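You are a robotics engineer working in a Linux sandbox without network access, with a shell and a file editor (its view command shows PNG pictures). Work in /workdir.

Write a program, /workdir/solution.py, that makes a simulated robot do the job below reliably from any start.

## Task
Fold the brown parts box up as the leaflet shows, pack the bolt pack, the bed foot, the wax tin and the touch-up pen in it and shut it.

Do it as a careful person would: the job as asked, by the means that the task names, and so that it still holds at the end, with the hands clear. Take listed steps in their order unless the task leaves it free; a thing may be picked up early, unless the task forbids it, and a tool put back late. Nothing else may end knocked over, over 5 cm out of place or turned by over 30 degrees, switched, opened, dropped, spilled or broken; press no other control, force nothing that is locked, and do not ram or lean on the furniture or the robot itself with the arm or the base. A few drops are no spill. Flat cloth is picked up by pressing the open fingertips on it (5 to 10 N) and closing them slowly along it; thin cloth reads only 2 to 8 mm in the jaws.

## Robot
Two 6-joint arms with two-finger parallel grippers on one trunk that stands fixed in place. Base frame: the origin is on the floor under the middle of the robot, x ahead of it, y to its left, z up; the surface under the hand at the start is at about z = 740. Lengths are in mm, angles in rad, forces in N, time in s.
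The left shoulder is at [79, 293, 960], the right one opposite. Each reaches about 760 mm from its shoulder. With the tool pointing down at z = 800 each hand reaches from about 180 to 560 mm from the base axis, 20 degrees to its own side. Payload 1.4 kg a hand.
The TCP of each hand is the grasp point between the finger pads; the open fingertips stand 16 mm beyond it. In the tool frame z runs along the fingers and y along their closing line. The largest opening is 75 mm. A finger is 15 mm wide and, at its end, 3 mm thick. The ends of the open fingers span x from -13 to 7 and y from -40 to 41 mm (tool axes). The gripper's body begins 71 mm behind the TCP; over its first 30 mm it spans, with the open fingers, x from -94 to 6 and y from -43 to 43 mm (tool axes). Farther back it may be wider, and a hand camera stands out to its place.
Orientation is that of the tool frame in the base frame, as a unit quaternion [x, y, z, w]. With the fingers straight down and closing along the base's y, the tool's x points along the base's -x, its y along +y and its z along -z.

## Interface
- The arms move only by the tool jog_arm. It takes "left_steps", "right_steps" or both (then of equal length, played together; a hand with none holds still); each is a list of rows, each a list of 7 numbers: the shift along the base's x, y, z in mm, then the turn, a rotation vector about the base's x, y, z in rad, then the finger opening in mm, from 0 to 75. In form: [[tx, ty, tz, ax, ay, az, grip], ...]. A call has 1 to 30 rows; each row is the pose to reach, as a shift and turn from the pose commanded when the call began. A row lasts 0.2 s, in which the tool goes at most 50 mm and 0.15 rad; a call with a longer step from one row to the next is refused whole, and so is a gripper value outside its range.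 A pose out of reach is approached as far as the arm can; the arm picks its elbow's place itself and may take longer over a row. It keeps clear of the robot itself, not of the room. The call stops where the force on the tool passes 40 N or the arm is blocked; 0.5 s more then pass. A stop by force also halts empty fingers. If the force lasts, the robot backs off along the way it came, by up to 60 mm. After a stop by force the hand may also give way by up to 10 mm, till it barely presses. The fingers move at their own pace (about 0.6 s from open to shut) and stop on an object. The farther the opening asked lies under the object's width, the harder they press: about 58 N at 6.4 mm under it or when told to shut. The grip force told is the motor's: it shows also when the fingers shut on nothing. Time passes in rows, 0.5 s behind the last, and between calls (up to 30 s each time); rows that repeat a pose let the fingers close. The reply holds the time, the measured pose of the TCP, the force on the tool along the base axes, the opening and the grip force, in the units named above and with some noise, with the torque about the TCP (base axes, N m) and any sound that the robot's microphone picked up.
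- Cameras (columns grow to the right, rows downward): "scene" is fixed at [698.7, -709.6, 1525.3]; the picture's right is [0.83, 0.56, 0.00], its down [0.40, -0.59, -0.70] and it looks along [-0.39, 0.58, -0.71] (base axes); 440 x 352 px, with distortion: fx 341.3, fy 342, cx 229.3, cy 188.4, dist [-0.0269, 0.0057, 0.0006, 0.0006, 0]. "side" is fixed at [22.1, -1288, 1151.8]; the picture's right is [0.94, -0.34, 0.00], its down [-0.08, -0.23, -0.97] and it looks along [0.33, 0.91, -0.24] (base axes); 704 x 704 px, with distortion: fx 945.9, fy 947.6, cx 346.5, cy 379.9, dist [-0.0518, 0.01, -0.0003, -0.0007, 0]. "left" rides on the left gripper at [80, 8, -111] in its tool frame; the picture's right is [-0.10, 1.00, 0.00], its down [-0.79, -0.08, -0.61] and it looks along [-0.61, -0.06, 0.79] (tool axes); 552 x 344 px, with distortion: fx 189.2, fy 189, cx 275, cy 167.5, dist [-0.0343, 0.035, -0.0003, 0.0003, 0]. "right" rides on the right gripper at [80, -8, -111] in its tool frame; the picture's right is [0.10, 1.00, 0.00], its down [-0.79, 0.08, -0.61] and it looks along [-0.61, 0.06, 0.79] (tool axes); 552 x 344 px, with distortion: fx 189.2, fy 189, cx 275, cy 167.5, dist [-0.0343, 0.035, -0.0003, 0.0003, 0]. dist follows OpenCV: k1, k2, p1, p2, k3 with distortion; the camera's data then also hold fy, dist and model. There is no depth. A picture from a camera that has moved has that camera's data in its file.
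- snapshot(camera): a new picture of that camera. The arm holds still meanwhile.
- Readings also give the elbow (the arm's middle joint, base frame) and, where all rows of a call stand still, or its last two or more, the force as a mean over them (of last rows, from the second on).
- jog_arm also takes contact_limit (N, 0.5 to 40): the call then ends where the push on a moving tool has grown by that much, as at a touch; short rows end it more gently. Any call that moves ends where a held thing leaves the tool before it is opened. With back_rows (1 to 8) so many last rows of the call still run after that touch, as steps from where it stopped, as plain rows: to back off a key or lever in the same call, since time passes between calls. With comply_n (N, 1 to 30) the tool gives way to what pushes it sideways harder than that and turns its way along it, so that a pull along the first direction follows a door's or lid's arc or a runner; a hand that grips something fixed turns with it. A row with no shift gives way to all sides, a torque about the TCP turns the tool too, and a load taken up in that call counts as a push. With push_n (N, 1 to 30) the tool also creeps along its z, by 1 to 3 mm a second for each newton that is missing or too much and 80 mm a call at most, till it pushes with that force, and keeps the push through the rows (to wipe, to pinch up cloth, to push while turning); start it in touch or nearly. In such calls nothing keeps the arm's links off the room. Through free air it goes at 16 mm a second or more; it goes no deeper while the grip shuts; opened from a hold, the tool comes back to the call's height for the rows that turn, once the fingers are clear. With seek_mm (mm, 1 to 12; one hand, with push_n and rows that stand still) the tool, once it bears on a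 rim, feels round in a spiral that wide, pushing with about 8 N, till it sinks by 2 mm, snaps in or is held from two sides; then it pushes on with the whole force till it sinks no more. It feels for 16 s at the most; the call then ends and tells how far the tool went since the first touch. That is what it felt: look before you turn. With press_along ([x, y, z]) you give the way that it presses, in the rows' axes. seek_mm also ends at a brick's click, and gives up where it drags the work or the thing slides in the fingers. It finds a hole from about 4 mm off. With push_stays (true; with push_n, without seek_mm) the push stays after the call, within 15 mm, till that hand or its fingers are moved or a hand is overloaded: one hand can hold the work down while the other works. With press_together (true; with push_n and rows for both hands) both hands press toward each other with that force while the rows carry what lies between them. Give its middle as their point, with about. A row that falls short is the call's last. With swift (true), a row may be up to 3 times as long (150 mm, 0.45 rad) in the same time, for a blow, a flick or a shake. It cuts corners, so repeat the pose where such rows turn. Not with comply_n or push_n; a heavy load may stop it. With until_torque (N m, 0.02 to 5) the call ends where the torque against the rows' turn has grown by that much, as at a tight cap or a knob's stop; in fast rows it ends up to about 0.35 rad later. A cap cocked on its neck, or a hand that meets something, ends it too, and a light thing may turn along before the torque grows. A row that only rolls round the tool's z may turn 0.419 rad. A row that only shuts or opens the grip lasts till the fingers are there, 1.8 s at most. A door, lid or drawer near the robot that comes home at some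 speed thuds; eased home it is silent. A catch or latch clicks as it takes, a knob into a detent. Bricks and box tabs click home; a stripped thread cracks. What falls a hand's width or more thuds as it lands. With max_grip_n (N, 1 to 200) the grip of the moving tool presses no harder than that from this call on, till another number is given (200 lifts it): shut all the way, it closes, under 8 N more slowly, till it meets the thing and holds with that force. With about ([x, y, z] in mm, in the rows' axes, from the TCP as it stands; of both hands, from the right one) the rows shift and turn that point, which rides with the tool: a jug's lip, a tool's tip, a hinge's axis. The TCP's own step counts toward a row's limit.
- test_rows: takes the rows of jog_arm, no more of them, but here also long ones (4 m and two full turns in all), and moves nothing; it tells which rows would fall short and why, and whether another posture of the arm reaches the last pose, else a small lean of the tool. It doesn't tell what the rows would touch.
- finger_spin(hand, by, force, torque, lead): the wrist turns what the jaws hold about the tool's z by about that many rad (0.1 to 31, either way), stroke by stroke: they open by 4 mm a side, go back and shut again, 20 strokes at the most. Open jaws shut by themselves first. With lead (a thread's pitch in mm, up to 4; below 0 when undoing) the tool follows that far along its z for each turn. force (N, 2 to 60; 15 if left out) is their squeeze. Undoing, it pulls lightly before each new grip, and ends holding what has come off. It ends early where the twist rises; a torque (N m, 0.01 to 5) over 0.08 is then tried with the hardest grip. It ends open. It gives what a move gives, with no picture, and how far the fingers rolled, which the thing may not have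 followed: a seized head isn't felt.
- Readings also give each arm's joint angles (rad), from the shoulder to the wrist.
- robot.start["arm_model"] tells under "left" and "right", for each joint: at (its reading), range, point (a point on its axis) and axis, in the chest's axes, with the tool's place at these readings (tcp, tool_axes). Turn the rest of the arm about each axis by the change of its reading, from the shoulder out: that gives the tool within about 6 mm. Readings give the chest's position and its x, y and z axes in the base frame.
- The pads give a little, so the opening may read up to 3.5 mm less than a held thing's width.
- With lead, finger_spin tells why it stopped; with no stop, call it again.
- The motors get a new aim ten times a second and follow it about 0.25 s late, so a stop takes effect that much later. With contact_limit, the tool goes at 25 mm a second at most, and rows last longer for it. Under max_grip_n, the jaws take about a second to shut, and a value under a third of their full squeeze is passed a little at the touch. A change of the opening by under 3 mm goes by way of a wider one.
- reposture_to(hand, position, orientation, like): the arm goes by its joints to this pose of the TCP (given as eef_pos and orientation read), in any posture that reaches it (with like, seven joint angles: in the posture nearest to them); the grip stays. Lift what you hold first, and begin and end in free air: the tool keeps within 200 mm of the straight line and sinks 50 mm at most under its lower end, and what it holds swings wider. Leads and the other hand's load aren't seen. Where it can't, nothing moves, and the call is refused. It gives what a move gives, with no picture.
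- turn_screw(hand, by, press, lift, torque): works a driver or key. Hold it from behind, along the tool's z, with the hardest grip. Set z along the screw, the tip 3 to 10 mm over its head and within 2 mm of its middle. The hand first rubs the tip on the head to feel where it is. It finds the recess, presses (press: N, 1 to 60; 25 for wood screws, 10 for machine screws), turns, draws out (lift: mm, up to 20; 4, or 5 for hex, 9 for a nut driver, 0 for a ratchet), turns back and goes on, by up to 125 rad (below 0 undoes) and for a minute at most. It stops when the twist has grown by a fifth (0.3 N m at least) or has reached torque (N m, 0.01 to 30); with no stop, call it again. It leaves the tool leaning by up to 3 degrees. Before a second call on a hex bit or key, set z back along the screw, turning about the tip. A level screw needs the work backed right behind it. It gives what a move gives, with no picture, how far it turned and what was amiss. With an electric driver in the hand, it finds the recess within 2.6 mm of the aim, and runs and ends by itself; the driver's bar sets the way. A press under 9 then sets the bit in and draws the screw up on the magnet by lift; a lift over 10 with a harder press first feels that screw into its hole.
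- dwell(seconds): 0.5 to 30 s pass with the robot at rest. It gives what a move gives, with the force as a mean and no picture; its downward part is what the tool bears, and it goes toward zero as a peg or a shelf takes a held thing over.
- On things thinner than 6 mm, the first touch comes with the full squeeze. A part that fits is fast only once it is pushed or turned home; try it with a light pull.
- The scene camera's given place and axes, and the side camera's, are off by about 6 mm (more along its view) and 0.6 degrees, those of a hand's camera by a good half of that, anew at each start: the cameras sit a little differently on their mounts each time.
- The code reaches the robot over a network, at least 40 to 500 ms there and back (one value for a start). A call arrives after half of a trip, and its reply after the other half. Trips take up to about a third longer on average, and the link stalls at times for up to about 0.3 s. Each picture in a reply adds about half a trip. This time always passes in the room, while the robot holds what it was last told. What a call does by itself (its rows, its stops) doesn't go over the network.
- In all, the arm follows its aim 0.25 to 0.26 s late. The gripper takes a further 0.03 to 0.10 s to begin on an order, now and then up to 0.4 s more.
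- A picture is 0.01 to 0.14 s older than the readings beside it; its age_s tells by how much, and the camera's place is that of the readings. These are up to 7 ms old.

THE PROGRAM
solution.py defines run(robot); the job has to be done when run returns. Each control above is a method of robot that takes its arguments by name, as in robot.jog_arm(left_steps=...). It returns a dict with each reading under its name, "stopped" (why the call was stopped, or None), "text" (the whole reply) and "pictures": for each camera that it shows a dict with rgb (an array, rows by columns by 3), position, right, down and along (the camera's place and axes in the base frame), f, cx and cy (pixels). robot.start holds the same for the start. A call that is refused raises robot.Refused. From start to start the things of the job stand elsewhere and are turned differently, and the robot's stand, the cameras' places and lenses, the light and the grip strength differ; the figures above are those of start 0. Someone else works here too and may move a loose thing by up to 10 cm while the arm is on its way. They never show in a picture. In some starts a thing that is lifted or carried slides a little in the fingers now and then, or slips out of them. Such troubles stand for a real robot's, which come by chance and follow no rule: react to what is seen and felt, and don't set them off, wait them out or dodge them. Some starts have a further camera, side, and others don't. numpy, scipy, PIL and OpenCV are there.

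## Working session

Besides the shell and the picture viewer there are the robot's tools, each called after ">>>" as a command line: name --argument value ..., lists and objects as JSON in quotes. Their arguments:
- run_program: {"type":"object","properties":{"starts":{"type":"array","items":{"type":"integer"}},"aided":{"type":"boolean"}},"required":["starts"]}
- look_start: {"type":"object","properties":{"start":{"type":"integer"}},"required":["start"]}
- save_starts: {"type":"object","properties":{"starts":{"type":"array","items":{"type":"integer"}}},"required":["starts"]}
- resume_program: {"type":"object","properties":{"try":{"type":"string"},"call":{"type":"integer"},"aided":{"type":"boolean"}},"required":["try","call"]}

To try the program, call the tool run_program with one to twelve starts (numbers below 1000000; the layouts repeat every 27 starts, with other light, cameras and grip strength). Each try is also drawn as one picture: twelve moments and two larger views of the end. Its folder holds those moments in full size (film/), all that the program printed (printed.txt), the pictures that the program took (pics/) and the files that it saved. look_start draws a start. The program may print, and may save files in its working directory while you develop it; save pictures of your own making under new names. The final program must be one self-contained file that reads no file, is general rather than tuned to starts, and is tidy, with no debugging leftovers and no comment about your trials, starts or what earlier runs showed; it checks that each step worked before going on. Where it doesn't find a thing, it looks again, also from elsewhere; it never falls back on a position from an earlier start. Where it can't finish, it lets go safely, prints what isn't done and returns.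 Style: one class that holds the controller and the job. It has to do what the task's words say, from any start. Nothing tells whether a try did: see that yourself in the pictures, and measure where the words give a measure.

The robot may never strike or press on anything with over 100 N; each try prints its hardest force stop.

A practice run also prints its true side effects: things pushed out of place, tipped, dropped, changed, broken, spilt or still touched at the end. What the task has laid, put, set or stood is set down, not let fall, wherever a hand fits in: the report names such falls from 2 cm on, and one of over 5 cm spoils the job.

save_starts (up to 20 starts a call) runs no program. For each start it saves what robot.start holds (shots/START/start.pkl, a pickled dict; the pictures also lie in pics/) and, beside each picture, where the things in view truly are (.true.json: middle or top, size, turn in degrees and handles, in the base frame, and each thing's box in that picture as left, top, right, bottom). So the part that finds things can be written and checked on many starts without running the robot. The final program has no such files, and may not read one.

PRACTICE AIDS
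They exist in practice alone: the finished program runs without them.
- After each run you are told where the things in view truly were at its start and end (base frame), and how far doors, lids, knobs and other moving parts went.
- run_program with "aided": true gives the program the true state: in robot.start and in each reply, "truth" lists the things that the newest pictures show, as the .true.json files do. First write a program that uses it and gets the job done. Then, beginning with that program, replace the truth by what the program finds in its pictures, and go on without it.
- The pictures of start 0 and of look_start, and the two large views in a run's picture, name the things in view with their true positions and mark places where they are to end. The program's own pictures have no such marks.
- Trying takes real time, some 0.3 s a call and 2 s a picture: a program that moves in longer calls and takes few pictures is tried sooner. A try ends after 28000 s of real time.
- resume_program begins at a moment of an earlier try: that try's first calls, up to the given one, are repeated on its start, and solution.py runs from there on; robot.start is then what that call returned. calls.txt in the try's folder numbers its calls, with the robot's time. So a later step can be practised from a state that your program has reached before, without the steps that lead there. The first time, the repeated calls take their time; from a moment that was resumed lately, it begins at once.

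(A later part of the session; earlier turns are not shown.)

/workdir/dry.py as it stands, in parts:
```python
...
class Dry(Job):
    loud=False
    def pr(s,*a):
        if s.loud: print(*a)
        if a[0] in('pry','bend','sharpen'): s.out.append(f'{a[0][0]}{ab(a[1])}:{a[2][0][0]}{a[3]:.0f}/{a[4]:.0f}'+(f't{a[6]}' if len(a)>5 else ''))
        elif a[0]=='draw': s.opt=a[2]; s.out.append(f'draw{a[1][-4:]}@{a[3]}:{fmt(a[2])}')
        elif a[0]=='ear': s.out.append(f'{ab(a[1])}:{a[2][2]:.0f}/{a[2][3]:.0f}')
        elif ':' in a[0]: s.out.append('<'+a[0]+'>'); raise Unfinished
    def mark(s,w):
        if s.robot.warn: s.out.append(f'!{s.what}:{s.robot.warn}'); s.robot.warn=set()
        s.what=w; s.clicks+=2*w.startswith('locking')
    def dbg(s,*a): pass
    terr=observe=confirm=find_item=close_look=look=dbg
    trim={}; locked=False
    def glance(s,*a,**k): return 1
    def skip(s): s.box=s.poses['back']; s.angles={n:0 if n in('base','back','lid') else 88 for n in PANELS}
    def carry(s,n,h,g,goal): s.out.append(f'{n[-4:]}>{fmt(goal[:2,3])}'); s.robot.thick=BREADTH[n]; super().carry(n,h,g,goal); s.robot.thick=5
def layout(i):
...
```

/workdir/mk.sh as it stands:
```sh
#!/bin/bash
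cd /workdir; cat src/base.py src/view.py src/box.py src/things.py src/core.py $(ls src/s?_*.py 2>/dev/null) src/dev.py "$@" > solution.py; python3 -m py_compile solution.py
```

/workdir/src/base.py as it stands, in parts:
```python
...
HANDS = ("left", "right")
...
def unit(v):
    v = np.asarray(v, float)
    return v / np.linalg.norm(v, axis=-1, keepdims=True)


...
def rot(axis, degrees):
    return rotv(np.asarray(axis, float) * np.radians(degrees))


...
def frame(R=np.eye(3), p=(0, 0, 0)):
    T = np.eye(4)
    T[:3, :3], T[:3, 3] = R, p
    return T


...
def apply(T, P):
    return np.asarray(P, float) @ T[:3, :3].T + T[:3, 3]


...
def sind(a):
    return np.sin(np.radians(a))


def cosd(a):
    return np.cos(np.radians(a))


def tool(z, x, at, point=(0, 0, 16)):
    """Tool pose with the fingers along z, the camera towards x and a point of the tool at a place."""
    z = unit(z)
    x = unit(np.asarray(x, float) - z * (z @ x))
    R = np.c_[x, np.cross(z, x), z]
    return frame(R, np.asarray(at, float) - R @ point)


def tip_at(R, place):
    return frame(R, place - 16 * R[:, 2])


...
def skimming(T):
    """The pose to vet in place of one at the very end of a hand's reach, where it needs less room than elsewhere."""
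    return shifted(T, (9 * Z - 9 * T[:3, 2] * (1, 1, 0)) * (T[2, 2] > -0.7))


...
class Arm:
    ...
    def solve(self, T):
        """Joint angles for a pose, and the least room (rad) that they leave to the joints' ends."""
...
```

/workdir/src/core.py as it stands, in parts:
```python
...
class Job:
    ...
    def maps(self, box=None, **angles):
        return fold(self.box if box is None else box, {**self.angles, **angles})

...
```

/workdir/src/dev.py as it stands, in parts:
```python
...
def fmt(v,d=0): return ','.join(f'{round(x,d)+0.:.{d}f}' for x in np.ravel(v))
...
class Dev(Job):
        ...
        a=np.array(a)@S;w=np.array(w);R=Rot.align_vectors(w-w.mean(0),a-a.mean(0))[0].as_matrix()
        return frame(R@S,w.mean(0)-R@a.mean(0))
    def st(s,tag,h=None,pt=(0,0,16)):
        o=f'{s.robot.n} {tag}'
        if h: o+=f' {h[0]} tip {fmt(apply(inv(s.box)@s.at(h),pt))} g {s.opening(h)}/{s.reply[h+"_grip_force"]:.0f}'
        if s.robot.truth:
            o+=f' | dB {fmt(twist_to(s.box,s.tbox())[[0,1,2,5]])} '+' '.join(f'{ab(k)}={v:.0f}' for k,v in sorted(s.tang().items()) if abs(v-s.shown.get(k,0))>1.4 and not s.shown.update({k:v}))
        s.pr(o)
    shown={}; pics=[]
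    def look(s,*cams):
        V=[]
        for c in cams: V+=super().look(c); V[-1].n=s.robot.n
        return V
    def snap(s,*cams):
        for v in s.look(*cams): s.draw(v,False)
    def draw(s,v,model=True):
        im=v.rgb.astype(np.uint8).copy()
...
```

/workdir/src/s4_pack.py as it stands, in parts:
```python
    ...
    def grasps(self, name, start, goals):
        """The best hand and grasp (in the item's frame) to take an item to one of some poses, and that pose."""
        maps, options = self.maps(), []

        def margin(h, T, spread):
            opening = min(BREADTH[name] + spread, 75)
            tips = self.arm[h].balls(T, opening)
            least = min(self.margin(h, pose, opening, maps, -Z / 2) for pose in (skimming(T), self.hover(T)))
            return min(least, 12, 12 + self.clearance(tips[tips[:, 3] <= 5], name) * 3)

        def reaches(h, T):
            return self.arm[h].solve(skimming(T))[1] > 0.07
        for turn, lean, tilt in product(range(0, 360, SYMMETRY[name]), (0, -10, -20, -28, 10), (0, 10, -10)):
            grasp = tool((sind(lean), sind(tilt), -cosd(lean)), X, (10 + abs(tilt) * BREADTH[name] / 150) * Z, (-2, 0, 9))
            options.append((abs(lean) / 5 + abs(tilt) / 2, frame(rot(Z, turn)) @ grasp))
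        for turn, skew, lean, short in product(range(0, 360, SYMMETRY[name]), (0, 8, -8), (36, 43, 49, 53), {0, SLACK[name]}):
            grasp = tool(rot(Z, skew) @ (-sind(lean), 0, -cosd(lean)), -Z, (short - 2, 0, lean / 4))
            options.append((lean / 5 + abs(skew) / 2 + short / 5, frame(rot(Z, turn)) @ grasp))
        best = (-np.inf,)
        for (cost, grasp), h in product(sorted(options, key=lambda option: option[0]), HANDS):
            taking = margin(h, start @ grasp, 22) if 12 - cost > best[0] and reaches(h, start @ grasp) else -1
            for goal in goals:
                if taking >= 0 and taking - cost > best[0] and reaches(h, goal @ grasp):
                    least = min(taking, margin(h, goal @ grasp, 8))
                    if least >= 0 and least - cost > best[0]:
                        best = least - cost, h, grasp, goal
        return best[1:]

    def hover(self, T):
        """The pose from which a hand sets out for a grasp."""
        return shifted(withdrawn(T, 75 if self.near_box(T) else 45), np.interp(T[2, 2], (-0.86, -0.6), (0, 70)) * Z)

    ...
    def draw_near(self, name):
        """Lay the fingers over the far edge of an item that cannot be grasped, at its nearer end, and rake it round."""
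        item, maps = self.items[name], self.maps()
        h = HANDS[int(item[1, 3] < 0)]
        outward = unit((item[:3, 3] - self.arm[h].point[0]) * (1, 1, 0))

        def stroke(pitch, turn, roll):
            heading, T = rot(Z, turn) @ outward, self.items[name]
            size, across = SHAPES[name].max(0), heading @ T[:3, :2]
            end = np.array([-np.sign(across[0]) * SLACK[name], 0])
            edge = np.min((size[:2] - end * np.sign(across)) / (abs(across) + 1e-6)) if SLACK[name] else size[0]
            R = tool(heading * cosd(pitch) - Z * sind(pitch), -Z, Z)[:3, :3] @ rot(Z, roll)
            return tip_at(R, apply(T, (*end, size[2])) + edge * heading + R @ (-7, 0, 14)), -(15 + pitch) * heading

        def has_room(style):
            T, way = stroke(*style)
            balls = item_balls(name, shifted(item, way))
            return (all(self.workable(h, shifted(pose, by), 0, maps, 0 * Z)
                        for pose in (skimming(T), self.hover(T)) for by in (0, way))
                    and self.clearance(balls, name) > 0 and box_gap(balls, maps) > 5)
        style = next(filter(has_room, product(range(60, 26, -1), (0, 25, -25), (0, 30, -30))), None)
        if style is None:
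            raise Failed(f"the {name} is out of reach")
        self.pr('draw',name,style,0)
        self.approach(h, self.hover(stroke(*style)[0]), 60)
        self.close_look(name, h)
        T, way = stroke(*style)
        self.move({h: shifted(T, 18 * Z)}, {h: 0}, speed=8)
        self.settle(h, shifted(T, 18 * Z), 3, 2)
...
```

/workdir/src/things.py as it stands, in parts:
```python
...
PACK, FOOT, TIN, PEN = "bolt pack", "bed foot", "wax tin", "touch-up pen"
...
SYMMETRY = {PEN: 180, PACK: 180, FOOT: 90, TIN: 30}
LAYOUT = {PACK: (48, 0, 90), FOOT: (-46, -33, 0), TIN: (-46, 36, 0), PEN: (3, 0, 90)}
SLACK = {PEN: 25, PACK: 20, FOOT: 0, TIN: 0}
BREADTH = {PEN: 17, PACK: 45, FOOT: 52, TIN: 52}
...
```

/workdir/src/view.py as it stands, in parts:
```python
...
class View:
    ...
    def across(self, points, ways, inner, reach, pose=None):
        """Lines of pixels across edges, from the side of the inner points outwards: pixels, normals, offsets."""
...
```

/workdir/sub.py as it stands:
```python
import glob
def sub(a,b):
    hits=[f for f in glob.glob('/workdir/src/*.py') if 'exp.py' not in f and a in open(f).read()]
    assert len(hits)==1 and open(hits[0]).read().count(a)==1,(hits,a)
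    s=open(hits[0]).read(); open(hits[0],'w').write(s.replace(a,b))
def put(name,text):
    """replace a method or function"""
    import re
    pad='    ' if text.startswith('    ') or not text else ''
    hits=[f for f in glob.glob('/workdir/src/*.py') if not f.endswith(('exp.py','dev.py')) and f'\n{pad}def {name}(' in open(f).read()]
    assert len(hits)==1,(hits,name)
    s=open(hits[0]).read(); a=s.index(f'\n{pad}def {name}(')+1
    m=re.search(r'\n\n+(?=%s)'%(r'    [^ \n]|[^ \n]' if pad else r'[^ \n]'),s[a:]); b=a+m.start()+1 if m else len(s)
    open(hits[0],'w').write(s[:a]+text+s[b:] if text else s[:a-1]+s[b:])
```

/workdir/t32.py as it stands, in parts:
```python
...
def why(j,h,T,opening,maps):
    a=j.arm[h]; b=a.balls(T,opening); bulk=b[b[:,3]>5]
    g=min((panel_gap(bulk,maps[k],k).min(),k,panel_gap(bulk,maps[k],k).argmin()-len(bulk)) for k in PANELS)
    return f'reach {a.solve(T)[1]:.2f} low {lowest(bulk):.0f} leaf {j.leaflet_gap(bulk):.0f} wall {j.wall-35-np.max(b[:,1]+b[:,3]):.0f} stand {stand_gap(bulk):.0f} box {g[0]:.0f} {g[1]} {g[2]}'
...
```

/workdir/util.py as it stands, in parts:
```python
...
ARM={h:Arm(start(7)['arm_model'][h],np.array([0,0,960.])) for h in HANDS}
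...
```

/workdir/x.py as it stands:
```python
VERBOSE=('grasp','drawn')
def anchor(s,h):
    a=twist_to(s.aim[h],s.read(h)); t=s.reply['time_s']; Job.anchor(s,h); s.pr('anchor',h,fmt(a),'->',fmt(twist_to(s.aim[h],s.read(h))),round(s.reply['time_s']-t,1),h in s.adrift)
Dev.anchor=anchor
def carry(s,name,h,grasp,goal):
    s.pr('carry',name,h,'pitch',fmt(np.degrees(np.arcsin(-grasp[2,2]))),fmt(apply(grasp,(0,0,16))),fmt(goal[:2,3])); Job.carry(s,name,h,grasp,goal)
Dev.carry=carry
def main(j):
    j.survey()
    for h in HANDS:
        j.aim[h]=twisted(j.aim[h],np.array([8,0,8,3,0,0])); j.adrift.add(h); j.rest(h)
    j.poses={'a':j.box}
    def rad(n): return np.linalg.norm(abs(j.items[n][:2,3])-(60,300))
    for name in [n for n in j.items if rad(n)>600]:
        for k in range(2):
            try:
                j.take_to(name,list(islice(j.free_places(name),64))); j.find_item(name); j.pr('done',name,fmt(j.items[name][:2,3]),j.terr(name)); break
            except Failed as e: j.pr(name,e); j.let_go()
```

```bash
cd /workdir && sed -i 's/trim={}; locked=False/trim={}; locked=False; adrift=set()/' dry.py && sed -i 's/^    shown={}; pics=\[\]/    shown={}; adrift=set()/' src/dev.py && ./mk.sh x.py; (LATE=1 STOP=8 python3 dry.py 4 7 8 & LATE=1 STOP=8 python3 dry.py 10 23 1 11; wait)
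```

```text
10 pack>420,-460  pen>600,260 pack>461,-25 <packing the bed foot: the bed foot is out of reach> GAVE UP  t=150 n=66 cpu=11
23 pack>450,-460 foot>360,-460 pack>433,-25 foot>339,-58 <packing the wax tin: the wax tin is out of reach> GAVE UP  t=179 n=81 cpu=10
4 pack>360,-460  pen>510,410 pack>433,-25 foot>339,-58  tin>600,170  tin>339,11  pen>388,-25 t=273 n=126 cpu=34
1 pack>480,-460  pen>390,440 pack>433,-25 foot>480,-460 foot>339,-58  tin>339,11  pen>388,-25 t=277 n=128 cpu=28
7  pen>510,410 pack>480,-460 pack>451,-25 foot>357,-58  tin>357,11  pen>406,-25 t=248 n=112 cpu=26
8 foot>420,-460  pen>510,410 <packing the bolt pack: the bolt pack is out of reach> GAVE UP  t=112 n=49 cpu=10
11 foot>450,-460 pack>570,-400 pack>433,-25 foot>339,-58  tin>339,11  pen>388,-25 t=254 n=112 cpu=25
```

```bash
cd /workdir && cat > t34.py <<'E'
from dry import *
from t32 import why
for i,n in ((10,FOOT),(23,TIN),(8,PACK)):
    j=layout(i); h=HANDS[int(j.items[n][1,3]<0)]; out=(j.items[n][:3,3]-j.arm[h].point[0])*(1,1,0); print(i,np.linalg.norm(out),j.wall); out=unit(out)
    for az in (0,20,-20):
        for lean in (49,53,56):
            d=rot(Z,az)@out; T=tool(d*sind(lean)-Z*cosd(lean),-d,j.items[n][:3,3]+lean/4*Z+2*d)
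            if j.arm[h].solve(T)[1]>-.05: print(' ',az,lean,round(j.arm[h].solve(T)[1],2),why(j,h,skimming(T),74,j.maps()),'|',fmt([j.margin(h,P,74,j.maps(),-Z/2) for P in (skimming(T),j.hover(T))]))
E
python3 t34.py
```

```text
10 723.2627461718182 488.0
  0 56 -0.02 reach 0.06 low 1 leaf 69 wall 753 stand 96 box 53 inner -12 | -102,49
23 725.3502602191578 613.0
  0 56 -0.04 reach 0.04 low 1 leaf 85 wall 115 stand 94 box 57 flap -12 | -106,44
8 717.8140427715244 688.0
  0 56 0.04 reach 0.12 low 1 leaf 109 wall 923 stand 105 box 119 inner -12 | -4,59
```

```bash
cd /workdir && python3 - <<'E'
from util import *
a=ARM['right']; sh=a.point[0]*(1,1,0)
Rc=np.c_[(0.1,1,0),(-.79,.08,-.61),(-.61,.06,.79)]
cam=np.array([(80,-8,-111)+Rc@(x,y,z) for x in(-17,17) for y in(-12,12) for z in(0,-23)])
for hgt in (15,24):
 for roll in ((0,) if hgt==15 else (0,25,-25,40,-40,55,-55,70)):
  o=[]
  for p in (22,25,28,31,33,35,37,40):
    R=tool(X*cosd(p)-Z*sind(p),-Z,Z)[:3,:3]@rot(Z,roll)
    r=max(r for r in range(660,790) if a.solve(tip_at(R,sh+(r,0,740+hgt)))[1]>0.017)
    c=apply(tip_at(R,sh+(r,0,hgt)),cam)[:,2].min()
    if c>0: o.append(f'p{p}:{r}({c:.0f})')
  print(hgt,roll,*o)
E
```

```text
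15 0 p33:724(2) p35:718(8) p37:712(14) p40:702(22)
24 0 p31:730(5) p33:725(11) p35:719(17) p37:712(23) p40:702(31)
24 25 p31:732(6) p33:727(12) p35:721(18) p37:714(24) p40:705(32)
24 -25 p28:740(2) p31:732(11) p33:727(17) p35:721(22) p37:714(27) p40:705(35)
24 40 p28:742(4) p31:735(13) p33:729(19) p35:724(24) p37:718(29) p40:708(37)
24 -40 p25:748(5) p28:742(14) p31:735(21) p33:729(26) p35:724(31) p37:718(36) p40:708(43)
24 55 p22:755(1) p25:751(9) p28:745(17) p31:738(24) p33:733(29) p35:728(34) p37:722(39) p40:713(46)
24 -55 p22:755(14) p25:751(21) p28:745(28) p31:738(35) p33:733(40) p35:728(44) p37:722(49) p40:713(56)
24 70 p22:757(18) p25:753(25) p28:748(32) p31:742(39) p33:738(44) p35:733(48) p37:727(53) p40:719(59)
```

```bash
cd /workdir && cat > e.py <<'E'
from sub import *
sub('''        for turn, skew, lean, short in product(range(0, 360, SYMMETRY[name]), (0, 8, -8), (36, 43, 49, 53), {0, SLACK[name]}):
            grasp = tool(rot(Z, skew) @ (-sind(lean), 0, -cosd(lean)), -Z, (short - 2, 0, lean / 4))
            options.append((lean / 5 + abs(skew) / 2 + short / 5, frame(rot(Z, turn)) @ grasp))
''','''        skews = range(-40, 41, 8) if name == FOOT else (0, 8, -8)
        for turn, skew, lean, short in product(range(0, 360, SYMMETRY[name]), skews, (36, 43, 50, 55), (0, 0.6, 1)):
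            grasp = tool((-sind(lean), 0, -cosd(lean)), -Z, (short * SLACK[name] - 2, 0, lean / 3.7))
            options.append((lean / 5 + abs(skew) / 3 + 5 * short, frame(rot(Z, turn + skew)) @ grasp))
''')
sub("SLACK = {PEN: 25, PACK: 20, FOOT: 0, TIN: 0}","SLACK = {PEN: 26, PACK: 26, FOOT: 12, TIN: 13}")
sub("(9 * Z - 9 * T[:3, 2]","(11 * Z - 9 * T[:3, 2]")
sub('''            end = np.array([-np.sign(across[0]) * SLACK[name], 0])
            edge = np.min((size[:2] - end * np.sign(across)) / (abs(across) + 1e-6)) if SLACK[name] else size[0]
''','''            end = np.array([-np.sign(across[0]) * (size[0] - 12) * oblong, 0])
            edge = np.min((size[:2] - end * np.sign(across)) / (abs(across) + 1e-6)) if oblong else size[0]
''')
sub('''        item, maps = self.items[name], self.maps()
        h = HANDS[int(item[1, 3] < 0)]''','''        item, maps, oblong = self.items[name], self.maps(), SYMMETRY[name] == 180
        h = HANDS[int(item[1, 3] < 0)]''')
sub("product(range(60, 26, -1), (0, 25, -25), (0, 30, -30))","product(range(60, 21, -1), (0, 25, -25), (0, 45, -45, 58, -58))")
sub("edge * heading + R @ (-7, 0, 14))","edge * heading + R @ (-7, 0, 12))")
sub('''-Z, Z)[:3, :3] @ rot(Z, roll)
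            return tip_at(R, apply''','''-Z, Z)[:3, :3]
            return tip_at(R @ rot(Z, roll), apply''')
E
python3 e.py; ./mk.sh x.py;  (LATE=1 STOP=8 python3 dry.py 7 8 & LATE=1 STOP=8 python3 dry.py 10 23; wait)
```

```text
7  pen>510,410 pack>451,-25 foot>357,-58  tin>357,11  pen>406,-25 t=220 n=98 cpu=11
10 pack>420,-460  pen>600,260 pack>461,-25 foot>480,-460 foot>367,-58  tin>367,11  pen>416,-25 t=272 n=125 cpu=21
8 foot>420,-460  pen>510,410 drawpack@0:29,0,58 drawpack@0:37,0,58 drawpack@0:44,0,58 drawpack@0:52,-25,58 drawpack@0:60,-25,58 pack>466,-25 foot>372,-58  tin>450,530  tin>372,11  pen>421,-25 t=345 n=146 cpu=24
23 pack>450,-460 foot>360,-460 pack>433,-25 foot>339,-58  tin>570,350  tin>339,11  pen>388,-25 t=278 n=125 cpu=26
```

```bash
cd /workdir && cat x.py && wc -l src/*.py && cat mk.sh
```

```text
VERBOSE=('grasp','drawn')
def anchor(s,h):
    a=twist_to(s.aim[h],s.read(h)); t=s.reply['time_s']; Job.anchor(s,h); s.pr('anchor',h,fmt(a),'->',fmt(twist_to(s.aim[h],s.read(h))),round(s.reply['time_s']-t,1),h in s.adrift)
Dev.anchor=anchor
def carry(s,name,h,grasp,goal):
    s.pr('carry',name,h,'pitch',fmt(np.degrees(np.arcsin(-grasp[2,2]))),fmt(apply(grasp,(0,0,16))),fmt(goal[:2,3])); Job.carry(s,name,h,grasp,goal)
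Dev.carry=carry
def main(j):
    j.survey()
    for h in HANDS:
        j.aim[h]=twisted(j.aim[h],np.array([8,0,8,3,0,0])); j.adrift.add(h); j.rest(h)
    j.poses={'a':j.box}
    def rad(n): return np.linalg.norm(abs(j.items[n][:2,3])-(60,300))
    for name in [n for n in j.items if rad(n)>600]:
        for k in range(2):
            try:
                j.take_to(name,list(islice(j.free_places(name),64))); j.find_item(name); j.pr('done',name,fmt(j.items[name][:2,3]),j.terr(name)); break
            except Failed as e: j.pr(name,e); j.let_go()
   253 src/base.py
   169 src/box.py
   300 src/core.py
   101 src/dev.py
    95 src/exp.py
   191 src/s1_find.py
   512 src/s2_fold.py
   147 src/s3_lid.py
   185 src/s4_pack.py
   193 src/s5_main.py
   166 src/things.py
   117 src/view.py
  2429 total
#!/bin/bash
cd /workdir; cat src/base.py src/view.py src/box.py src/things.py src/core.py $(ls src/s?_*.py 2>/dev/null) src/dev.py "$@" > solution.py; python3 -m py_compile solution.py
```

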